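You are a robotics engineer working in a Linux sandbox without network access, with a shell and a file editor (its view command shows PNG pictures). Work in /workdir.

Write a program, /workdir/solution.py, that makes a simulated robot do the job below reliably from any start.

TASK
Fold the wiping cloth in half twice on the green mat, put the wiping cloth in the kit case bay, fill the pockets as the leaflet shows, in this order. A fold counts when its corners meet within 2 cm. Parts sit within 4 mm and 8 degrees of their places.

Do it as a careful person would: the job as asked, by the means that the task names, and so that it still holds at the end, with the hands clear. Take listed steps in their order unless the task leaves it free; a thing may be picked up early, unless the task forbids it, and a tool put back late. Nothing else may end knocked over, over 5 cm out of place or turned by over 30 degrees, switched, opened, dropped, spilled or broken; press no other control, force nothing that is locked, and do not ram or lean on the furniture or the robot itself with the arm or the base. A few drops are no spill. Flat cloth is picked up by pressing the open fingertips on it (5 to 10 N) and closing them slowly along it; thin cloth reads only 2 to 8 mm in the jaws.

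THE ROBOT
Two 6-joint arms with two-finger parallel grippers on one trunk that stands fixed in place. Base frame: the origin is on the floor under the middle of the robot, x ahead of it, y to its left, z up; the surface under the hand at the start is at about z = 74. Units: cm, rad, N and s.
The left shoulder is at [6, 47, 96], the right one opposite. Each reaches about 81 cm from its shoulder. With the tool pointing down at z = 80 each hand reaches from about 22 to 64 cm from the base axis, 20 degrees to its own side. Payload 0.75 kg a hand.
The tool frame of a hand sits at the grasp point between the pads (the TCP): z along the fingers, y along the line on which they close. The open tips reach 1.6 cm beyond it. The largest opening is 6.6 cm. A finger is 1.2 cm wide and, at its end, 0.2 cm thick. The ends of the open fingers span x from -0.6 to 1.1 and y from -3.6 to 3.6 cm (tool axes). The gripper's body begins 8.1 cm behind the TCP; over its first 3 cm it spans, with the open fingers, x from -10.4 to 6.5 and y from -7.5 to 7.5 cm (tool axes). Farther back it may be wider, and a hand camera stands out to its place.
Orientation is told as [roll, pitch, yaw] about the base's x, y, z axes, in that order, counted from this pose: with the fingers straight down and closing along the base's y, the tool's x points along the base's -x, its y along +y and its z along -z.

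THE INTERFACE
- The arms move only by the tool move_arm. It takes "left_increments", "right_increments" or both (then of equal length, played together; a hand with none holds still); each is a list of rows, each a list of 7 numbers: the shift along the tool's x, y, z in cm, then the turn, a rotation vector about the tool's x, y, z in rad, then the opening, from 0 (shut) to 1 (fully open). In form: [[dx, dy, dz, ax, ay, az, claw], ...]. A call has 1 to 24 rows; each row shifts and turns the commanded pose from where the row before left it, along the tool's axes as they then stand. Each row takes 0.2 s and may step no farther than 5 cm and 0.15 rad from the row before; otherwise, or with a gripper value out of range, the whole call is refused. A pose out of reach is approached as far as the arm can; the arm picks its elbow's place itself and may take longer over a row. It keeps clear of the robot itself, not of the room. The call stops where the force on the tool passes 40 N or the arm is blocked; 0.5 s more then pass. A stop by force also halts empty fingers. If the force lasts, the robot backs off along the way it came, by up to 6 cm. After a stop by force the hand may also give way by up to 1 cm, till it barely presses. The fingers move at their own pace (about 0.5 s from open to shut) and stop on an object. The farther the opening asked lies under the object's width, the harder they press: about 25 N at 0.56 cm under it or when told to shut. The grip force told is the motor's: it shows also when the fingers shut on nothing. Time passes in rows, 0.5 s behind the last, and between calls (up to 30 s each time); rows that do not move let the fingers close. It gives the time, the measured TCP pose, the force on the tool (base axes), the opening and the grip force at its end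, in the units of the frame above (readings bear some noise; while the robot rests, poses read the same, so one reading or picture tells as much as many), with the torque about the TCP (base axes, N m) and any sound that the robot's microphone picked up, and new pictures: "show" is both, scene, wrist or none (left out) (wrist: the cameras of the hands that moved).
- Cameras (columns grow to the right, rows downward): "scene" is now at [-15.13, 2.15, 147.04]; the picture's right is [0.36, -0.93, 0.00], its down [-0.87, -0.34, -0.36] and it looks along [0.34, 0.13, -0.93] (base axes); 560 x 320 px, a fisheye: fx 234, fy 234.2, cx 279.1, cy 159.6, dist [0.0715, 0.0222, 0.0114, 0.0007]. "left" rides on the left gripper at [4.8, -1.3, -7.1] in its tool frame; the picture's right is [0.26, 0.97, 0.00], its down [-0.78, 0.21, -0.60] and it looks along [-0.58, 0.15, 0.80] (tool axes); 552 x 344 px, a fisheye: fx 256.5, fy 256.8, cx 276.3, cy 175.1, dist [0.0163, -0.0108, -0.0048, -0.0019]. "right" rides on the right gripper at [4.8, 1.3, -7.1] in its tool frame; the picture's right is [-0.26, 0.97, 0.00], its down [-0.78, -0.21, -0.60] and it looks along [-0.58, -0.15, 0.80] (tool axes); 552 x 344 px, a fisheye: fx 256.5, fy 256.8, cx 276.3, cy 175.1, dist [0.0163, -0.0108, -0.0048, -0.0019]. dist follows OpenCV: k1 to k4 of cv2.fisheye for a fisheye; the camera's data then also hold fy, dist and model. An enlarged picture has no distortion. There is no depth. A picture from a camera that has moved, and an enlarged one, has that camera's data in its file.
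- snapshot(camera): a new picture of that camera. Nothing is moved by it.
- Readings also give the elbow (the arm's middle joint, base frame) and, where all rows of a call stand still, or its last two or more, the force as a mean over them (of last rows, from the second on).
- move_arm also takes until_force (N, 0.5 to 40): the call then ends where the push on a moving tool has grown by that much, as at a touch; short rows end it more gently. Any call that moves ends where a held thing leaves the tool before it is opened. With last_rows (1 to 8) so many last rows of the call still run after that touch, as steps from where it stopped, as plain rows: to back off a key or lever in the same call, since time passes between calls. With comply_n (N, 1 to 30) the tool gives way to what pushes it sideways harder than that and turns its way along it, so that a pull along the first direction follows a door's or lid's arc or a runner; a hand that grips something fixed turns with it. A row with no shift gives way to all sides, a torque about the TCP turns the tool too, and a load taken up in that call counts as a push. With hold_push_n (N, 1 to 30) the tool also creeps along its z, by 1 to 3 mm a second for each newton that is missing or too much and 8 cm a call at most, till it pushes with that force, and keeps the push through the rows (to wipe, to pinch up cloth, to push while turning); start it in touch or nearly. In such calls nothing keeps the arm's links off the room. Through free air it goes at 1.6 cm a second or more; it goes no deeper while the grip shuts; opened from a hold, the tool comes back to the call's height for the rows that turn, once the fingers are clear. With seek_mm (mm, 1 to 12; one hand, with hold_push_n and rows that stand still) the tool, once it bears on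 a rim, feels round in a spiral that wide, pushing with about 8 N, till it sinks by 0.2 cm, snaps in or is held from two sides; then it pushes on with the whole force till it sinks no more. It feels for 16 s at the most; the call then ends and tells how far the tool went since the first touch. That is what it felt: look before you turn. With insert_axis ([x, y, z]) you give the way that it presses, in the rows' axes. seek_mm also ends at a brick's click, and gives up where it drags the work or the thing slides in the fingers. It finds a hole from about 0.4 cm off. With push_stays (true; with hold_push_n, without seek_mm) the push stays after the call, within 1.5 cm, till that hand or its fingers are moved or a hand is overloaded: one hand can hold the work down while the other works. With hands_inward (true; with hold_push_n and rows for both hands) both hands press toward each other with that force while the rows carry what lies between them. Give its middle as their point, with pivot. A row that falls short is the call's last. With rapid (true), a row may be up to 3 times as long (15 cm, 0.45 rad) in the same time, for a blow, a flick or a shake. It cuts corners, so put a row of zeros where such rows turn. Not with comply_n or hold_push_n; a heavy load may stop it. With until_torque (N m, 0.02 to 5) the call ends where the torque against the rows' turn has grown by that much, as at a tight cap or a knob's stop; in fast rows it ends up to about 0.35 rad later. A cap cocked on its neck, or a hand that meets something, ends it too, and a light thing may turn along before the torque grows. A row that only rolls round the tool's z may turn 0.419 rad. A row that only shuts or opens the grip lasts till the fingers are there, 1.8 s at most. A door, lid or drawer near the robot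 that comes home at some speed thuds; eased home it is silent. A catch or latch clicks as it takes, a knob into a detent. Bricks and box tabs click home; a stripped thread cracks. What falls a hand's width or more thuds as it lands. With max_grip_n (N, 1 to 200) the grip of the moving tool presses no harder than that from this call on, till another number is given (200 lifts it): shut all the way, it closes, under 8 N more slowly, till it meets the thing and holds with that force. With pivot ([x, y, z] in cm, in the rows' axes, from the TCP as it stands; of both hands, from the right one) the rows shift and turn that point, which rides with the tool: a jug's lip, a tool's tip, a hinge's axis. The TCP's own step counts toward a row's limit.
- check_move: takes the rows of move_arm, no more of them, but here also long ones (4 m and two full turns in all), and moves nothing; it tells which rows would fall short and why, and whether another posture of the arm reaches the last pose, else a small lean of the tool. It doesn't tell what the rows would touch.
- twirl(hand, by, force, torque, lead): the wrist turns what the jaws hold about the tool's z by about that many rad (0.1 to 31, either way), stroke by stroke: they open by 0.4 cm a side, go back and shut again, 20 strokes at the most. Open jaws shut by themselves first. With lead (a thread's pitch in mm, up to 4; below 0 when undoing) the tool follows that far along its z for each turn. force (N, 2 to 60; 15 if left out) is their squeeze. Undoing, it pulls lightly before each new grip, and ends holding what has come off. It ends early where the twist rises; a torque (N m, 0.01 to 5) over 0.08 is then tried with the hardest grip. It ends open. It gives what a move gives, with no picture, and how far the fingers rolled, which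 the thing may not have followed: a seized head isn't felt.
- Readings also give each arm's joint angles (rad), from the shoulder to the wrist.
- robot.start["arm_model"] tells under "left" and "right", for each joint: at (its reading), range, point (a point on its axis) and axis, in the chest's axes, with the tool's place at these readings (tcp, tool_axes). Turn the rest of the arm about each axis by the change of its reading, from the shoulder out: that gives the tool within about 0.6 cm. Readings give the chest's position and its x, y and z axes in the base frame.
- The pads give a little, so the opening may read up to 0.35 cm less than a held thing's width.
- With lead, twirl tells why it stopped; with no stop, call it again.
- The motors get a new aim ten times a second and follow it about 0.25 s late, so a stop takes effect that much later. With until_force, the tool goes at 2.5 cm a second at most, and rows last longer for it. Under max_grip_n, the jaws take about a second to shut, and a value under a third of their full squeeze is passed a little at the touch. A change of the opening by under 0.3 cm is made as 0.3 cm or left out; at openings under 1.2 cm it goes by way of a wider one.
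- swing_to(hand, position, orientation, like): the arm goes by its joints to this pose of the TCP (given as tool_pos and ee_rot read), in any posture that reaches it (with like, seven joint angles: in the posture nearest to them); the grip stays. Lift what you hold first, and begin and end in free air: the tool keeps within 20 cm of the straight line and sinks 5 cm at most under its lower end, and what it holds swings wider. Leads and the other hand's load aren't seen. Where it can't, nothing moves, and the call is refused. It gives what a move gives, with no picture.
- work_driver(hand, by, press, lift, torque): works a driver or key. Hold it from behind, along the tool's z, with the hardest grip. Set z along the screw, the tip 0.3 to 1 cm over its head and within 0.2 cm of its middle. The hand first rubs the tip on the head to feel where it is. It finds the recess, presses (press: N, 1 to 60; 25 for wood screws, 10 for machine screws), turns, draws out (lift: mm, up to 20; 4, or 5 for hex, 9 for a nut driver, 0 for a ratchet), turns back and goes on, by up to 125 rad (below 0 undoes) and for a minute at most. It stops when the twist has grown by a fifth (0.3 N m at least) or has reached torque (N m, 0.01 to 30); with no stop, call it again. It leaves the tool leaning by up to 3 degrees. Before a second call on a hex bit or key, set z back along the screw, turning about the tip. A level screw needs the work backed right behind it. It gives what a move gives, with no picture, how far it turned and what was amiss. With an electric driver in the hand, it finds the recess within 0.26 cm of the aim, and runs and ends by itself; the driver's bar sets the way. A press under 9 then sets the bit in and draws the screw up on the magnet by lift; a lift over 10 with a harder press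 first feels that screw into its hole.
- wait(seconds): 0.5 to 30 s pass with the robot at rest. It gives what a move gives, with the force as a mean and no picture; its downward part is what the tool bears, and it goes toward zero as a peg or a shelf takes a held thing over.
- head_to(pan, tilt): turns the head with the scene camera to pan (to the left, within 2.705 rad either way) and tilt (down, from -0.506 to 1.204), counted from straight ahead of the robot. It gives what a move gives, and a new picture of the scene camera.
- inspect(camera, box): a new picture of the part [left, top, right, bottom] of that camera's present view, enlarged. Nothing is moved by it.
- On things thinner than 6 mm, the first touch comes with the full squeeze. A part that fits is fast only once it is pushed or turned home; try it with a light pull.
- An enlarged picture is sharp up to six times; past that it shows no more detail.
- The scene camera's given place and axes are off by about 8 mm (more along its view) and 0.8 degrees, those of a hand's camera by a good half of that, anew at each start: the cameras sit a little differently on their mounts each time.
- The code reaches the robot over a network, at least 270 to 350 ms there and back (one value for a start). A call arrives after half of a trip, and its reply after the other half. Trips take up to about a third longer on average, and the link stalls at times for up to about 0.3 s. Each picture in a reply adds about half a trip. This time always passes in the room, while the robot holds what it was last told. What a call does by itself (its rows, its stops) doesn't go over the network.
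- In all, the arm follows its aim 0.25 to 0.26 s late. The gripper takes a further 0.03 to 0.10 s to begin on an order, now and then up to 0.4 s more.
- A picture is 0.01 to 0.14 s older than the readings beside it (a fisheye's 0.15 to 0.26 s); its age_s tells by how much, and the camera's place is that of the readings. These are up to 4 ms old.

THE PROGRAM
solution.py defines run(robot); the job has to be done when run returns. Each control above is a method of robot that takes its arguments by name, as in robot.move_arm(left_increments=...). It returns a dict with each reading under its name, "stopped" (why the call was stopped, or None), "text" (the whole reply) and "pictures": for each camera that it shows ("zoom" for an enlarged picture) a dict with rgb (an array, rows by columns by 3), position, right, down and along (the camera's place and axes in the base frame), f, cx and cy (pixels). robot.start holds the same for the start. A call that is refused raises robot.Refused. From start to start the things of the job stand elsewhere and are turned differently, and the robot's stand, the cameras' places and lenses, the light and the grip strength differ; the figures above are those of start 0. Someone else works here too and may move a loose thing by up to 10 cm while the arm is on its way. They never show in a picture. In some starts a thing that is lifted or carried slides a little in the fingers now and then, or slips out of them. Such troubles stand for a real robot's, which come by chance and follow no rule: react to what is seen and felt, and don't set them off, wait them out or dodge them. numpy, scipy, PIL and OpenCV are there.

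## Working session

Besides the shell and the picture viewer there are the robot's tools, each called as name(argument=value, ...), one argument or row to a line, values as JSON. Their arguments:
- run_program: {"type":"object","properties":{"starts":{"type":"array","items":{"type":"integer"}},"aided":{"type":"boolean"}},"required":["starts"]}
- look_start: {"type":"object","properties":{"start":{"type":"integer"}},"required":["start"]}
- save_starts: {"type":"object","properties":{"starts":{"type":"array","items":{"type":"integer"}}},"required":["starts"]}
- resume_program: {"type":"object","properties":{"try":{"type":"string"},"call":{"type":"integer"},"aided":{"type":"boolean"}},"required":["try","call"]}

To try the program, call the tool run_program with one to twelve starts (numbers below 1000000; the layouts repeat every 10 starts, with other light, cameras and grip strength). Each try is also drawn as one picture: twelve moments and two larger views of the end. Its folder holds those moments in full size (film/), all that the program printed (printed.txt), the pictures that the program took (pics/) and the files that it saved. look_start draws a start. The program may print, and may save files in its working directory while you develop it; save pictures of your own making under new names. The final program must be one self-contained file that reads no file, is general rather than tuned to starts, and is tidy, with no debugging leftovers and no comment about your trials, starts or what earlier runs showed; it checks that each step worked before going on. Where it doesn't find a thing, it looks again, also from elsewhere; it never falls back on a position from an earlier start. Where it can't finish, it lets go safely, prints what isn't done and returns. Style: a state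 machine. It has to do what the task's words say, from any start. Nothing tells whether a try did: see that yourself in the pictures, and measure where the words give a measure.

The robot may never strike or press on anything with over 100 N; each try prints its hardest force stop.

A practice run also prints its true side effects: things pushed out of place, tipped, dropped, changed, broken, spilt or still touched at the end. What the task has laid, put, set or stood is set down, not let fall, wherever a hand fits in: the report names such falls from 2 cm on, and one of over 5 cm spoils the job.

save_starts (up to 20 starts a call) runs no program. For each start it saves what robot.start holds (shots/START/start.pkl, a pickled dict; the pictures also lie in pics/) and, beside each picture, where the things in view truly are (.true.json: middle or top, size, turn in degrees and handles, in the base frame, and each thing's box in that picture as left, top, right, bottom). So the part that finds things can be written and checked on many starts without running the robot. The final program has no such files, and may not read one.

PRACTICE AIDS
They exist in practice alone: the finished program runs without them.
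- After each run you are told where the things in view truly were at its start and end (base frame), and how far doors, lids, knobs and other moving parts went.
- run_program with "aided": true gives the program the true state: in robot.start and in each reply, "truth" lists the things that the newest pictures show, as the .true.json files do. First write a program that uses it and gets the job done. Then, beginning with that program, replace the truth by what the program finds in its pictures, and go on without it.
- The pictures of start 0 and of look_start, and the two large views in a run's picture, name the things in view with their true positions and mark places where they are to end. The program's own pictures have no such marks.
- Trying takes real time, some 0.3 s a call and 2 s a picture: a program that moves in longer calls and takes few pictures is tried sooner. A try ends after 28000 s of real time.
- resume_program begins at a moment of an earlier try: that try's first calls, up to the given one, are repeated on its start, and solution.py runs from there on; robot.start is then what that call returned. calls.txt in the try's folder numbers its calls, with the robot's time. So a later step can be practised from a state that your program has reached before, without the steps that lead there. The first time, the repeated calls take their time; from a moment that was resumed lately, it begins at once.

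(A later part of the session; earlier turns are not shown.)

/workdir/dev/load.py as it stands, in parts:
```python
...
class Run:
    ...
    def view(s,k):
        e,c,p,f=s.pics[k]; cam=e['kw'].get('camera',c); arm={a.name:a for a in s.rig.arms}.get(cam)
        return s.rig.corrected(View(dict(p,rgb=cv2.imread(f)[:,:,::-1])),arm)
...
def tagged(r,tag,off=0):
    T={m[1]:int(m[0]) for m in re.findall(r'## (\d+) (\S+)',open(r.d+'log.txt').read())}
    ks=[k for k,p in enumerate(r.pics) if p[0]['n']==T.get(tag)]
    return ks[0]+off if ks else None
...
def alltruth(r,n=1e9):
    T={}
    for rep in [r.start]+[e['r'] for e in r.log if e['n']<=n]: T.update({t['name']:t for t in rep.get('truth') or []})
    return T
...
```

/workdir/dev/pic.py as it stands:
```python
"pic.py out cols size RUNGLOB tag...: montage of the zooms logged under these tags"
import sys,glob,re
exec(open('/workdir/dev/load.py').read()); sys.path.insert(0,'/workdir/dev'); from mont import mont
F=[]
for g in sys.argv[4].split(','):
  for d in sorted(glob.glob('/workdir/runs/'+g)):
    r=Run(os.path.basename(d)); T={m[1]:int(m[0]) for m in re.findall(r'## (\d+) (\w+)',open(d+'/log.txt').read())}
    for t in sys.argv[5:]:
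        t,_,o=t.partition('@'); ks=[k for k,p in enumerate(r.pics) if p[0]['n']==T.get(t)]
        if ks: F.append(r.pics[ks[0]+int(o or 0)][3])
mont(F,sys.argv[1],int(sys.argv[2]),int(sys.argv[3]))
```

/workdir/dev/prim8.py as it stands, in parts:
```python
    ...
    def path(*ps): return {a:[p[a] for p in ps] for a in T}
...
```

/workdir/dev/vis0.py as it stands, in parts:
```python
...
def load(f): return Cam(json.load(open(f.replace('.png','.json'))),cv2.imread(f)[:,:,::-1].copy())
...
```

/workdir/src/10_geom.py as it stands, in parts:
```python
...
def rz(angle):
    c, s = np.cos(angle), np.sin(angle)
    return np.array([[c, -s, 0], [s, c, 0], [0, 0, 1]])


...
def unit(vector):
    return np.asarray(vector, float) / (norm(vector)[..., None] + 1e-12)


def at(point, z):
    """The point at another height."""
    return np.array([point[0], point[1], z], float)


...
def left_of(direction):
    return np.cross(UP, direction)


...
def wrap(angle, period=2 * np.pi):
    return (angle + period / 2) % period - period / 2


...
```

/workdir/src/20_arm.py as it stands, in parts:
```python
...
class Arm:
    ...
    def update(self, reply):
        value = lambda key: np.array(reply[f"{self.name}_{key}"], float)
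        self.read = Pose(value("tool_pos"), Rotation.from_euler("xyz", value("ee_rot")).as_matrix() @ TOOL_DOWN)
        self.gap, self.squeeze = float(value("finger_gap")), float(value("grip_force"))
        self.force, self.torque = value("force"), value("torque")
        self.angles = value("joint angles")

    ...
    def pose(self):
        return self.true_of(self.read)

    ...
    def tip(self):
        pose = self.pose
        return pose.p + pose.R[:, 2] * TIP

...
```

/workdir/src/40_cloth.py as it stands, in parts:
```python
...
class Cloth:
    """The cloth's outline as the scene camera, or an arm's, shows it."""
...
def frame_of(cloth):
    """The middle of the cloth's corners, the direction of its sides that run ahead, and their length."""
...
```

```bash
cd /workdir; python3 - <<'E'
exec(open('/workdir/dev/load.py').read())
for n in ('042_start23','042_start92','042_start12'):
    r=Run(n); print(n)
    for e in r.log[21:42]:
        q=e['r']
        if 'left_tool_pos' in q: print(e['n'],e['name'],q['t'],q['left_tool_pos'],q['left_finger_gap'],q['left_force'],'|',q['right_tool_pos'],q['right_finger_gap'],q['right_force'],q['stopped'])
        else: print(e['n'],e['name'])
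E
```

```text
042_start23
22 move_arm 30.9 [34.03, 32.65, 97.47] 6.6 [0.3, -0.4, -3.7] | [35.82, -32.49, 97.49] 6.6 [1.7, 2.2, -1.7] None
23 inspect
24 move_arm 34.6 [40.13, 20.61, 82.74] 4.4 [-3.7, 3.8, 0.2] | [37.5, -6.62, 82.43] 4.4 [-3.8, -5.5, 0.4] None
25 move_arm 36.2 [40.2, 20.46, 77.89] 4.4 [-4.6, 2.5, 1.9] | [37.4, -6.18, 77.27] 4.4 [-3.0, -5.9, 2.6] None
26 move_arm 37.8 [40.24, 20.43, 76.74] 4.4 [-4.3, 3.3, 2.0] | [37.24, -5.99, 76.29] 4.4 [-3.5, -3.5, 1.5] None
27 move_arm 39.4 [40.69, 20.3, 76.26] 4.4 [1.5, -0.6, 2.6] | [37.19, -5.75, 75.6] 4.4 [-1.0, -2.8, 2.0] None
28 move_arm 41.8 [40.82, 20.21, 75.81] 4.4 [0.0, 0.6, 11.9] | [37.32, -5.54, 75.55] 4.4 [-0.8, -2.7, 10.5] None
29 move_arm 55.4 [40.82, 20.22, 75.81] 0.24 [-0.7, 0.9, 9.1] | [37.36, -5.51, 75.56] 0.46 [-0.4, -1.6, 9.3] None
30 move_arm 57.4 [39.24, 20.71, 80.6] 0.22 [1.6, -4.2, -3.3] | [36.77, -6.69, 79.27] 0.22 [-0.8, 1.6, -2.5] None
31 move_arm 59.8 [40.01, 20.38, 93.37] 0.22 [-0.1, -1.0, -2.3] | [37.83, -5.98, 93.08] 0.22 [-0.2, 0.2, -2.9] None
32 move_arm 62.8 [53.83, 20.07, 95.37] 0.22 [-10.0, 5.0, -2.1] | [53.22, -6.63, 95.28] 0.22 [-8.5, -5.7, -1.7] None
33 move_arm 68.4 [38.79, 20.41, 77.72] 0.22 [3.8, -4.2, -0.6] | [38.06, -5.73, 76.96] 0.22 [3.3, 6.0, -2.9] None
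34 move_arm 70.2 [36.51, 19.96, 76.65] 0.22 [1.3, -2.2, 2.1] | [35.79, -5.13, 76.75] 0.22 [4.2, 3.7, 8.1] None
35 move_arm 71.6 [35.1, 20.31, 75.97] 2.56 [4.3, -1.9, 1.1] | [34.86, -5.24, 76.43] 2.48 [7.6, 5.9, 3.4] None
36 move_arm 74.6 [30.86, 20.63, 84.29] 2.6 [-0.7, 1.4, -3.9] | [29.81, -5.93, 83.89] 2.62 [-0.2, -0.2, -2.8] None
37 move_arm 76.2 [31.78, 23.99, 91.46] 2.6 [0.5, -0.9, -2.7] | [31.19, -9.51, 92.43] 2.62 [2.0, 3.4, -1.6] None
38 move_arm 78.4 [34.32, 32.64, 98.17] 2.6 [-1.3, 1.0, -2.9] | [35.39, -32.7, 98.26] 2.62 [1.1, 0.2, -3.7] None
39 inspect
40 move_arm 82.3 [46.25, 18.33, 82.65] 0.0 [-6.1, 3.4, 0.8] | [42.17, -4.52, 82.39] 0.0 [-5.5, -6.2, 0.8] None
41 move_arm 83.9 [46.45, 18.16, 78.14] 0.0 [-2.5, 2.0, 2.1] | [41.58, -4.11, 77.4] 0.0 [-2.5, -3.2, 1.4] None
42 move_arm 85.5 [46.65, 18.1, 77.07] 0.0 [2.5, -1.3, 1.6] | [41.55, -4.01, 76.72] 0.0 [-0.3, 0.6, 0.7] None
042_start92
22 move_arm 32.8 [34.59, 32.3, 98.36] 6.6 [4.0, -1.2, 0.6] | [33.75, -32.26, 98.81] 6.6 [4.0, 1.6, -0.1] None
23 inspect
24 move_arm 36.6 [44.15, 16.99, 82.42] 4.4 [-5.3, 5.6, 0.7] | [47.2, -11.55, 82.39] 4.4 [-6.5, -5.7, 0.2] None
25 move_arm 38.5 [44.05, 16.41, 77.89] 4.4 [-4.4, 4.1, 1.4] | [47.47, -11.29, 77.9] 4.4 [-6.0, -3.6, 1.4] None
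26 move_arm 40.1 [44.17, 16.3, 76.91] 4.4 [-4.5, 2.8, 2.1] | [47.57, -11.14, 76.94] 4.4 [-5.5, -5.0, 2.0] None
27 move_arm 41.8 [44.38, 16.11, 76.23] 4.4 [-0.8, 0.5, 1.8] | [47.79, -10.79, 76.51] 4.4 [0.6, 0.4, 0.8] None
28 move_arm 44.4 [44.59, 15.97, 75.75] 4.41 [-2.0, 2.0, 11.0] | [47.91, -10.7, 75.98] 4.44 [-1.5, -1.5, 11.6] None
29 move_arm 53.4 [44.59, 15.95, 75.75] 0.3 [0.8, -0.5, 8.4] | [48.0, -10.63, 75.99] 0.25 [-1.9, -1.9, 8.8] None
30 move_arm 55.5 [43.2, 16.35, 80.16] 0.29 [0.8, -5.3, -3.0] | [45.99, -10.92, 79.86] 0.24 [-1.7, 6.0, -2.8] None
31 move_arm 58.0 [44.37, 16.3, 93.28] 0.29 [-0.5, -2.7, -4.1] | [47.66, -10.82, 93.45] 0.24 [-0.9, 2.8, -2.9] None
32 move_arm 61.1 [53.74, 16.94, 95.89] 0.28 [-2.9, -0.7, 0.5] | [53.18, -10.74, 96.29] 0.24 [-1.4, 1.7, 0.2] None
33 move_arm 66.9 [38.28, 16.8, 77.94] 0.28 [3.4, -10.6, -2.3] | [38.53, -11.05, 77.45] 0.23 [2.9, 10.0, -1.8] None
34 move_arm 68.8 [35.78, 16.69, 76.6] 0.28 [1.6, -6.6, 0.6] | [36.21, -11.05, 76.04] 0.24 [2.6, 8.2, -0.3] None
35 move_arm 70.2 [34.75, 17.32, 76.1] 2.5 [5.7, -3.9, 0.4] | [35.74, -11.48, 76.01] 2.44 [7.3, 5.1, 3.8] None
36 move_arm 73.3 [30.36, 17.47, 84.49] 2.61 [-0.2, 1.5, -3.0] | [30.22, -11.29, 83.77] 2.6 [0.5, -1.5, -2.0] None
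37 move_arm 74.9 [31.48, 20.75, 92.04] 2.61 [1.5, -2.2, -2.0] | [31.02, -14.17, 91.65] 2.6 [3.1, 4.6, -0.9] None
38 move_arm 77.0 [34.28, 32.81, 97.71] 2.61 [-0.5, -0.2, -2.7] | [33.65, -32.71, 98.36] 2.6 [2.5, 1.7, -1.4] None
39 inspect
40 move_arm 80.8 [45.46, 14.82, 82.93] 0.0 [-4.5, 5.0, 0.7] | [40.4, -9.5, 82.67] 0.0 [-4.5, -5.8, 1.4] None
41 move_arm 82.5 [45.49, 14.41, 78.21] 0.0 [-2.3, 1.4, 1.0] | [40.33, -9.03, 78.25] 0.0 [-2.5, -2.7, 1.6] None
42 move_arm 84.2 [45.3, 14.28, 77.23] 0.0 [0.3, -0.9, 1.5] | [40.34, -8.8, 77.33] 0.0 [-1.4, -0.7, 0.9] None
042_start12
22 move_arm 32.5 [34.74, 32.48, 98.26] 6.61 [4.4, -1.4, 0.4] | [33.67, -32.55, 98.62] 6.61 [3.5, 3.1, 0.5] None
23 inspect
24 move_arm 36.3 [43.9, 16.61, 82.49] 4.41 [-5.7, 4.1, 0.6] | [47.13, -11.87, 82.6] 4.41 [-3.8, -2.8, 0.3] None
25 move_arm 38.0 [44.05, 16.09, 77.84] 4.41 [-5.2, 4.4, 1.3] | [47.35, -11.66, 78.14] 4.41 [-5.8, -4.3, 1.4] None
26 move_arm 39.6 [44.13, 16.11, 76.94] 4.41 [-4.9, 4.0, 2.9] | [47.43, -11.57, 77.22] 4.41 [-3.8, -4.1, 0.9] None
27 move_arm 41.3 [44.2, 16.05, 76.14] 4.41 [-3.3, 3.4, 2.1] | [47.39, -11.59, 76.25] 4.41 [-3.8, -4.8, 2.8] None
28 move_arm 43.7 [44.49, 15.89, 75.75] 4.41 [-4.0, 2.2, 8.9] | [47.65, -11.39, 75.96] 4.41 [-4.0, -4.4, 9.9] None
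29 move_arm 57.8 [44.69, 15.79, 75.74] 0.49 [-1.5, 0.6, 9.2] | [47.72, -11.16, 75.96] 0.38 [-1.7, -1.3, 9.4] None
30 move_arm 59.9 [43.35, 16.4, 80.12] 0.23 [0.7, -4.7, -3.2] | [46.22, -11.76, 79.87] 0.3 [-1.7, 3.6, -2.4] None
31 move_arm 62.4 [44.53, 16.17, 93.37] 0.23 [-1.1, -0.1, -2.8] | [47.88, -11.6, 93.93] 0.3 [-1.3, -0.5, -2.8] None
32 move_arm 65.5 [53.82, 17.0, 95.99] 0.23 [-10.8, 6.2, -2.4] | [52.93, -11.01, 96.28] 0.27 [-4.8, -2.5, -0.3] None
33 move_arm 71.2 [38.11, 16.87, 77.8] 0.23 [3.2, -4.7, -1.8] | [38.49, -11.29, 77.25] 0.27 [3.8, 5.6, -2.4] None
34 move_arm 73.0 [35.46, 16.68, 76.4] 0.23 [1.7, -2.7, -0.3] | [36.02, -11.27, 75.78] 0.27 [2.9, 2.3, -0.7] None
35 move_arm 74.4 [34.47, 16.84, 76.08] 2.51 [6.8, -2.8, 0.7] | [35.46, -11.34, 76.03] 2.51 [6.7, 3.0, 3.5] None
36 move_arm 77.3 [30.28, 17.38, 84.6] 2.58 [-0.4, 1.3, -3.8] | [30.34, -11.33, 84.07] 2.66 [-0.6, -0.4, -2.3] None
37 move_arm 78.7 [31.55, 20.69, 92.0] 2.58 [1.4, -2.9, -1.2] | [31.19, -14.4, 91.85] 2.66 [2.2, 4.6, -0.9] None
38 move_arm 80.8 [34.29, 32.99, 97.75] 2.58 [-0.4, 0.1, -2.9] | [33.51, -32.99, 98.18] 2.66 [0.6, -0.1, -2.0] None
39 inspect
40 move_arm 84.5 [46.57, 14.94, 82.97] 0.0 [-6.8, 4.9, 0.5] | [41.1, -9.1, 83.09] 0.0 [-4.2, -4.9, -1.0] None
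41 move_arm 86.2 [46.51, 14.53, 78.49] 0.0 [0.6, -0.5, 2.1] | [40.95, -8.79, 78.27] 0.0 [-4.3, -5.3, 0.8] None
42 move_arm 88.1 [45.99, 14.77, 76.77] 0.0 [-4.1, 2.9, 1.0] | [41.1, -8.61, 77.4] 0.0 [-1.6, -1.1, 1.7] None
```

```bash
cd /workdir; cat > dev/sh3.py <<'E'
exec(open('/workdir/dev/load.py').read())
import ast
for g in sys.argv[1:]:
  for d in sorted(glob.glob('/workdir/runs/'+g)):
    if not os.path.exists(d+'/log.pkl'): continue
    L=open(d+'/log.txt').read().split('\n'); D={}
    for l in L:
        m=re.match(r'## (\d+) (\S+) (\[\[.*?\]\]) (\S+) (\S+)',l)
        if m: D[m[2]]=np.array(ast.literal_eval(m[3]))
    if 'fold1' not in D or 'start' not in D: continue
    r=Run(os.path.basename(d)); k=tagged(r,'start')
    if k is None: continue
    v=r.view(k); r.rig.zoom=lambda *a:v; c=Cloth(r.rig,r.mat,54); centre,ahead,length=frame_of(c)
    T=alltruth(r); M=T['green mat']; Rm=rz(np.radians(wrap(M.get('yaw',0),90))-r.mat[2])
    S=(D['start']-at(M['top'],0))@Rm+at(r.mat,0); a=unit(S[3]-S[0]+S[2]-S[1]); mids=[(S[0]+S[3])/2,(S[1]+S[2])/2]
    e=[(centre+left_of(ahead)*s*16-m)@a for s,m in zip((1,-1),mids)]
    C=D['fold1']; u=unit(at(C[0]-C[1]+C[3]-C[2],0)); w=-left_of(u); f=[(C[0]-C[3])@w,(C[1]-C[2])@w]
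    n0=r.pics[k][0]['n']; P=[x for x in r.log if x['n']>n0 and 'hold_push_n' in x['kw']][:2]
    for arm in r.rig.arms: arm.update(P[1]['r'])
    t=[(arm.tip-m)@a for arm,m in zip(r.rig.arms,mids)]; ti=[np.degrees(arm.pose.R[2,1]*np.sign(arm.pose.R[0,1])) for arm in r.rig.arms]
    print(os.path.basename(d).ljust(13),'aim',np.round(e,1),'tip',np.round(t,1),'tilt',np.round(ti,1),'z',np.round([arm.tip[2]-74 for arm in r.rig.arms],1),'fold',np.round(f,1),'along',np.round([(C[0]-C[3])@u,(C[1]-C[2])@u],1),'nearx %.1f'%S[:,0].min(),'dur %.0f'%(P[1]['r']['t']-P[0]['r']['t']),'***' if abs(np.array(f)+.3).max()>.7 else '')
E
python3 dev/sh3.py '03[6-9]*' '04[0-3]*'
```

```text
036_start1    aim [-0.1 -0.2] tip [0.4 0. ] tilt [-0.1 -0.5] z [0.3 0.4] fold [-0.1 -0.2] along [0.9 0.7] nearx 30.3 dur 9 
036_start106  aim [-0.3 -0.2] tip [-0.1  0. ] tilt [-0.6 -0.4] z [0.4 0.4] fold [-0.4 -0.9] along [0.6 0.5] nearx 24.9 dur 8 
036_start23   aim [ 0.  -0.7] tip [ 0.4 -0.3] tilt [-0.6 -0.4] z [0.4 0.6] fold [-0.3 -3.3] along [0.7 0.3] nearx 21.6 dur 10 ***
036_start45   aim [ 0.3 -0.4] tip [ 0.5 -0.1] tilt [-0.3 -0.3] z [0.5 0.4] fold [-0.4 -0.5] along [0.5 0.4] nearx 34.8 dur 8 
036_start67   aim [-0.2 -0.3] tip [0.1 0. ] tilt [-0.2 -0.1] z [0.2 0.3] fold [-0.3 -0.2] along [1.  0.6] nearx 25.5 dur 9 
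036_start89   aim [ 0.1 -0.4] tip [0.4 0. ] tilt [-0.6 -0.5] z [0.6 0.4] fold [-0.2  0.2] along [1.1 1. ] nearx 27.1 dur 14 
037_start1    aim [-0.1 -0.2] tip [0.6 0.4] tilt [0.6 0.7] z [0.3 0.5] fold [-0.1 -0.2] along [0.8 0.7] nearx 30.3 dur 8 
037_start106  aim [-0.2 -0.2] tip [0.3 0.2] tilt [0.2 0.4] z [0.3 0.5] fold [-0.2 -0.2] along [0.9 0.6] nearx 25.0 dur 8 
037_start113  aim [-0.  -0.6] tip [ 0.3 -0.4] tilt [ 0.2 -0.2] z [0.4 0.5] fold [-0.2 -0.3] along [0.7 0.6] nearx 21.7 dur 9 
037_start12   aim [-0.1 -0. ] tip [0.2 0.2] tilt [-0.1  0.1] z [0.2 0.3] fold [ 0.2 -0.2] along [0.8 0.7] nearx 27.7 dur 10 
037_start23   aim [ 0.  -0.7] tip [ 0.6 -0.4] tilt [ 0.3 -0. ] z [0.4 0.6] fold [-0.4 -2.7] along [0.5 0.4] nearx 21.6 dur 5 ***
037_start30   aim [-0.1 -0.1] tip [0.4 0.3] tilt [0.3 0.2] z [0.3 0.6] fold [-0.3 -0.7] along [0.7 0.5] nearx 30.7 dur 9 
037_start45   aim [ 0.2 -0.5] tip [ 0.6 -0.2] tilt [0.4 0.2] z [0.4 0.4] fold [-0.4 -0.8] along [0.5 0.4] nearx 34.8 dur 8 
037_start56   aim [-0.3 -0.2] tip [-0.   0.3] tilt [-0.2  0.3] z [0.2 0.4] fold [-0.2 -0.4] along [0.8 0.7] nearx 25.1 dur 8 
037_start67   aim [-0.2 -0.2] tip [0.  0.2] tilt [-0.   0.7] z [0.2 0.3] fold [-0.4 -0.3] along [0.9 0.8] nearx 25.5 dur 9 
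037_start78   aim [-0.1 -0.1] tip [0.1 0.2] tilt [-0.2  0.2] z [0.4 0.5] fold [-0.  -0.6] along [0.6 0.4] nearx 30.7 dur 14 
037_start89   aim [ 0.1 -0.4] tip [ 0.3 -0.1] tilt [ 0.1 -0.1] z [0.5 0.4] fold [-0.2 -0.4] along [0.7 0.7] nearx 27.1 dur 9 
037_start92   aim [-0.1  0. ] tip [0.4 0.6] tilt [0.2 0.4] z [0.3 0.4] fold [-0.2 -0.2] along [0.9 0.7] nearx 27.8 dur 9 
038_start1    aim [-0.1 -0.2] tip [0.5 0.3] tilt [0.4 0.6] z [0.3 0.4] fold [-0.2 -0.2] along [0.9 0.6] nearx 30.3 dur 9 
038_start106  aim [-0.2 -0.2] tip [ 0.2 -0. ] tilt [-0.2  0.1] z [0.4 0.5] fold [-0.1 -0.3] along [0.6 0.6] nearx 24.9 dur 9 
038_start113  aim [-0.  -0.6] tip [ 0.4 -0.5] tilt [ 0.3 -0.2] z [0.4 0.5] fold [-0.2 -0.5] along [0.7 0.7] nearx 21.7 dur 8 
038_start12   aim [-0.1 -0.1] tip [0.5 0.1] tilt [0.5 0.2] z [0.2 0.3] fold [ 0.1 -0.1] along [0.8 0.8] nearx 27.7 dur 10 
038_start23   aim [-0.2 -0.7] tip [ 0.  -0.5] tilt [-0.1 -0.2] z [0.4 0.6] fold [-0.3 -0.1] along [0.7 0.5] nearx 21.6 dur 5 
038_start30   aim [-0.1 -0.1] tip [0.2 0.3] tilt [0.2 0.1] z [0.3 0.6] fold [-0.2 -0.2] along [0.9 0.6] nearx 30.6 dur 8 
038_start45   aim [-0.1 -0.4] tip [ 0.1 -0.2] tilt [ 0.  -0.1] z [0.5 0.4] fold [-0.3 -0.4] along [1.  0.5] nearx 34.8 dur 8 
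038_start56   aim [-0.3 -0.3] tip [-0.1  0.1] tilt [-0.3  0.2] z [0.1 0.4] fold [-0.1 -0.6] along [0.6 0.5] nearx 25.1 dur 8 
038_start67   aim [-0.2 -0.2] tip [-0.   0.1] tilt [-0.1  0.3] z [0.2 0.3] fold [-0.3 -1.3] along [0.9 0.6] nearx 25.5 dur 8 ***
038_start78   aim [-0.1 -0.1] tip [0.5 0.5] tilt [0.6 0.8] z [0.4 0.5] fold [-0.2 -0. ] along [0.9 0.4] nearx 30.7 dur 9 
038_start89   aim [ 0.2 -0.3] tip [ 0.5 -0. ] tilt [ 0.1 -0.1] z [0.6 0.5] fold [-0.3 -0.3] along [0.8 0.7] nearx 27.1 dur 9 
038_start92   aim [-0.1 -0. ] tip [0.4 0.4] tilt [0.  0.1] z [0.3 0.4] fold [-0.  -0.2] along [0.8 0.5] nearx 27.7 dur 9 
039_start1    aim [-0.1 -0.2] tip [0.4 0.3] tilt [0.4 0.3] z [0.3 0.5] fold [-0.2 -0.2] along [0.8 0.6] nearx 30.3 dur 12 
039_start106  aim [-0.3 -0.3] tip [-0.   0.1] tilt [-0.2  0.4] z [0.3 0.5] fold [-0.2 -0.3] along [0.8 0.6] nearx 25.0 dur 9 
039_start113  aim [-0.1 -0.6] tip [ 0.  -0.5] tilt [-0.1 -0.5] z [0.4 0.6] fold [-0.2 -0.5] along [0.7 0.6] nearx 21.7 dur 9 
039_start12   aim [-0. -0.] tip [0.4 0.2] tilt [-0.1  0.2] z [0.2 0.3] fold [-0.  -0.3] along [0.7 0.5] nearx 27.7 dur 9 
039_start23   aim [-0.  -0.7] tip [ 0.4 -0.4] tilt [0.1 0.1] z [0.4 0.6] fold [-0.5 -2. ] along [0.6 0.5] nearx 21.6 dur 4 ***
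039_start30   aim [-0.1 -0.1] tip [0.4 0.3] tilt [0.2 0.3] z [0.4 0.6] fold [-0.3 -0.3] along [0.9 0.5] nearx 30.6 dur 4 
039_start45   aim [ 0.2 -0.5] tip [ 0.5 -0.2] tilt [-0.   0.2] z [0.4 0.4] fold [-0.5 -0.7] along [0.6 0.4] nearx 34.8 dur 9 
039_start56   aim [-0.3 -0.2] tip [-0.1  0.2] tilt [-0.2  0.2] z [0.2 0.4] fold [ 0.  -0.5] along [0.6 0.5] nearx 25.1 dur 8 
039_start67   aim [-0.2 -0.3] tip [-0.1 -0.1] tilt [ 0. -0.] z [0.2 0.3] fold [-0.2 -0.3] along [0.9 0.8] nearx 25.5 dur 8 
039_start78   aim [-0.1 -0.1] tip [0.3 0.3] tilt [0.4 0.2] z [0.4 0.5] fold [-0.2 -0.2] along [0.9 0.4] nearx 30.7 dur 9 
039_start89   aim [ 0.1 -0.4] tip [ 0.4 -0.1] tilt [-0. -0.] z [0.6 0.4] fold [-0.2 -0.1] along [0.7 0.5] nearx 27.1 dur 9 
039_start92   aim [-0.1 -0.1] tip [0.5 0.2] tilt [-0.1  0.2] z [0.3 0.4] fold [-0.3 -0.2] along [0.9 0.7] nearx 27.8 dur 9 
040_start1    aim [-0.1 -0.2] tip [0.3 0.3] tilt [0.1 0.5] z [0.3 0.5] fold [-0.2 -0.2] along [0.9 0.7] nearx 30.4 dur 9 
040_start106  aim [-0.3 -0.3] tip [0.  0.1] tilt [0.2 0.3] z [0.3 0.5] fold [-0.1 -0.3] along [0.8 0.5] nearx 24.9 dur 10 
040_start113  aim [-0.  -0.6] tip [ 0.4 -0.5] tilt [ 0.2 -0.1] z [0.4 0.5] fold [-0.1 -0.5] along [0.7 0.7] nearx 21.7 dur 8 
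040_start12   aim [-0.  -0.1] tip [0.4 0.2] tilt [0.1 0.2] z [0.2 0.3] fold [-0.  -0.2] along [0.8 0.7] nearx 27.7 dur 10 
040_start23   aim [ 0.  -0.7] tip [ 0.3 -0.5] tilt [-0.2 -0.4] z [0.4 0.6] fold [-0.3 -3.5] along [0.7 0.3] nearx 21.6 dur 9 ***
040_start30   aim [-0.1 -0.2] tip [0.4 0.1] tilt [ 0.2 -0.4] z [0.4 0.6] fold [-0.1 -0.5] along [0.7 0.6] nearx 30.6 dur 8 
040_start45   aim [ 0.3 -0.4] tip [ 0.5 -0.2] tilt [ 0.2 -0.1] z [0.5 0.4] fold [-0.3 -0.7] along [0.5 0.5] nearx 34.8 dur 8 
040_start56   aim [-0.3 -0.2] tip [-0.1 -0. ] tilt [-0.2 -0.2] z [0.2 0.3] fold [-0.1 -0.5] along [0.7 0.5] nearx 25.1 dur 8 
040_start67   aim [-0.2 -0.3] tip [ 0.  -0.1] tilt [-0.2  0.1] z [0.2 0.3] fold [-0.3 -0.3] along [0.9 0.8] nearx 25.5 dur 8 
040_start78   aim [-0.1  0. ] tip [0.1 0.5] tilt [-0.1  0.4] z [0.4 0.5] fold [-0.1 -0.2] along [1.  0.5] nearx 30.7 dur 14 
040_start89   aim [ 0.2 -0.3] tip [0.5 0. ] tilt [0.3 0.2] z [0.6 0.4] fold [-0.1 -0.5] along [0.6 0.5] nearx 27.1 dur 14 
040_start92   aim [-0.1 -0. ] tip [0.2 0.6] tilt [0.3 0.7] z [0.3 0.4] fold [-0.3 -0.2] along [1.  0.7] nearx 27.8 dur 8 
041_start1    aim [-0.1 -0.2] tip [0.5 0.2] tilt [0.5 0.4] z [0.3 0.4] fold [-0.1 -0.1] along [0.9 0.6] nearx 30.3 dur 14 
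041_start106  aim [-0.3 -0.3] tip [-0.1 -0.1] tilt [-0.2  0.1] z [0.4 0.5] fold [-0.2 -0.4] along [0.7 0.7] nearx 25.0 dur 10 
041_start113  aim [-0.1 -0.6] tip [ 0.1 -0.2] tilt [-0.1  0.2] z [0.4 0.6] fold [-0.1 -0.4] along [0.6 0.5] nearx 21.7 dur 9 
041_start12   aim [-0.1 -0.1] tip [0.1 0.3] tilt [-0.3  0.1] z [0.2 0.4] fold [ 0.  -0.2] along [0.7 0.5] nearx 27.7 dur 5 
041_start23   aim [ 0.  -0.7] tip [ 0.2 -0.3] tilt [0.1 0.3] z [0.4 0.6] fold [-0.5  0.3] along [0.9 0.8] nearx 21.6 dur 14 
041_start30   aim [-0.1 -0.1] tip [0.4 0.1] tilt [ 0.5 -0.2] z [0.4 0.6] fold [-0.2 -0.6] along [0.7 0.6] nearx 30.7 dur 8 
041_start45   aim [ 0.2 -0.5] tip [ 0.6 -0.2] tilt [ 0.4 -0.1] z [0.4 0.4] fold [-0.2 -0.4] along [0.7 0.4] nearx 34.8 dur 8 
041_start56   aim [-0.3 -0.2] tip [-0.1  0.1] tilt [-0.2  0.2] z [0.2 0.4] fold [-0.2 -1.1] along [0.5 0.5] nearx 25.1 dur 8 ***
041_start67   aim [-0.2 -0.2] tip [-0.1 -0.1] tilt [-0.2 -0. ] z [0.2 0.3] fold [-0.3 -0.2] along [0.9 0.9] nearx 25.5 dur 9 
041_start78   aim [-0.1 -0.1] tip [0.3 0.3] tilt [-0.1  0.3] z [0.4 0.5] fold [-0.1 -0.2] along [0.8 0.4] nearx 30.7 dur 5 
041_start89   aim [ 0.1 -0.4] tip [ 0.4 -0. ] tilt [0.3 0.2] z [0.6 0.4] fold [-0.1 -0.5] along [0.6 0.5] nearx 27.1 dur 10 
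041_start92   aim [-0.1 -0. ] tip [0.2 0.4] tilt [0.1 0.5] z [0.3 0.4] fold [-0.3 -0.2] along [0.9 0.8] nearx 27.8 dur 8 
042_start1    aim [-0.1 -0.2] tip [0.5 0.1] tilt [0.7 0. ] z [0.3 0.5] fold [-0.1 -0.1] along [0.8 0.5] nearx 30.3 dur 13 
042_start104  aim [-0.6 -0.8] tip [-0.1 -0.1] tilt [-0.2  0.9] z [0.2 0.3] fold [-0.3 -0.7] along [1.3 0.8] nearx 29.2 dur 9 
042_start113  aim [-0.1 -0.6] tip [ 0.1 -0.4] tilt [0.  0.1] z [0.4 0.6] fold [-0.1 -0.3] along [0.7 0.6] nearx 21.7 dur 8 
042_start12   aim [-0.1 -0. ] tip [0.5 0.3] tilt [0.4 0.4] z [0.2 0.3] fold [-0.  -0.3] along [0.8 0.7] nearx 27.7 dur 14 
042_start23   aim [-0.1 -0.7] tip [ 0.5 -0.6] tilt [ 0.4 -0.2] z [0.4 0.6] fold [ 0.2 -6. ] along [-0.5  1.2] nearx 21.6 dur 14 ***
042_start30   aim [-0.1 -0.1] tip [0.4 0.4] tilt [0.3 0.4] z [0.3 0.6] fold [-0.4 -0.9] along [0.9 0.3] nearx 30.7 dur 8 
042_start45   aim [ 0.2 -0.4] tip [ 0.6 -0.1] tilt [0.1 0.2] z [0.4 0.5] fold [-0.4 -0.5] along [0.6 0.4] nearx 34.7 dur 8 
042_start56   aim [-0.3 -0.2] tip [-0.   0.1] tilt [-0.4  0.1] z [0.3 0.4] fold [-0.1 -0.5] along [0.7 0.5] nearx 25.1 dur 8 
042_start67   aim [-0.2 -0.2] tip [-0.  -0.1] tilt [0.1 0.1] z [0.2 0.3] fold [-0.1 -0.2] along [0.9 0.8] nearx 25.5 dur 8 
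042_start78   aim [-0.1 -0.1] tip [0.2 0.4] tilt [0.2 0.4] z [0.4 0.5] fold [-0.1 -0.1] along [0.9 0.6] nearx 30.7 dur 9 
042_start89   aim [ 0.2 -0.3] tip [0.4 0.1] tilt [-0.2 -0.1] z [0.6 0.4] fold [-0.1 -0.1] along [0.7 0.6] nearx 27.1 dur 11 
042_start92   aim [-0.1  0. ] tip [0.3 0.5] tilt [0.4 0.6] z [0.3 0.4] fold [-0.3  2.6] along [2.1 2. ] nearx 27.8 dur 9 ***
043_start1    aim [-0.1 -0.2] tip [0.5 0.4] tilt [0.4 0.7] z [0.3 0.5] fold [-0.3 -0.1] along [0.9 0.6] nearx 30.3 dur 9 
043_start104  aim [-0.6 -0.8] tip [-0.1 -0.1] tilt [-0.1  0.3] z [0.2 0.3] fold [-0.4 -0.5] along [1.6 0.7] nearx 29.2 dur 8 
043_start113  aim [-0.  -0.6] tip [ 0.4 -0.3] tilt [0.2 0. ] z [0.4 0.5] fold [-0.2 -0.3] along [0.7 0.6] nearx 21.7 dur 9 
043_start12   aim [-0.1 -0. ] tip [0.3 0.1] tilt [ 0.1 -0.1] z [0.2 0.2] fold [ 0.  -0.2] along [0.7 0.4] nearx 27.7 dur 4 
043_start23   aim [-0.2 -0.7] tip [ 0.2 -0.3] tilt [0.1 0.1] z [0.4 0.6] fold [-0.5 -0.1] along [0.9 0.7] nearx 21.5 dur 5 
043_start30   aim [-0.1 -0.1] tip [0.2 0.1] tilt [ 0.2 -0.2] z [0.4 0.6] fold [-0.2 -0.4] along [0.8 0.6] nearx 30.7 dur 8 
043_start45   aim [ 0.2 -0.4] tip [ 0.4 -0.2] tilt [-0.2  0.4] z [0.5 0.4] fold [-0.3 -0.9] along [0.5 0.4] nearx 34.8 dur 8 
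043_start56   aim [-0.3 -0.3] tip [-0.1  0. ] tilt [-0.   0.3] z [0.2 0.4] fold [-0.2 -1.3] along [0.5 0.4] nearx 25.1 dur 13 ***
043_start67   aim [-0.1 -0.3] tip [ 0.  -0.1] tilt [-0.2  0.2] z [0.2 0.3] fold [-0.1 -0.2] along [0.9 0.7] nearx 25.5 dur 8 
043_start78   aim [-0.1 -0. ] tip [0.2 0.5] tilt [0.2 0.6] z [0.4 0.5] fold [-0.2 -0.3] along [0.8 0.5] nearx 30.7 dur 9 
043_start89   aim [ 0.2 -0.3] tip [ 0.7 -0.1] tilt [ 0.3 -0.4] z [0.6 0.4] fold [-0.1 -0.4] along [0.6 0.4] nearx 27.1 dur 10 
043_start92   aim [-0.1 -0. ] tip [0.4 0.5] tilt [0.1 0.5] z [0.3 0.4] fold [-0.2 -0.3] along [1.  0.6] nearx 27.8 dur 9 
```

```bash
cd /workdir; python3 dev/pic.py view/a.png 4 480 '042_start23,040_start23,036_start23,042_start92' fold1; cp view/a.png view/b.png; python3 dev/pic.py view/a.png 4 480 '043_start23,043_start56' lift1 hang1 fold1 turned; python3 - <<'E'
import cv2,numpy as np
a,b=cv2.imread('/workdir/view/a.png'),cv2.imread('/workdir/view/b.png'); cv2.imwrite('/workdir/view/a.png',np.vstack([b,a]))
E
```

```text
(no output)
```

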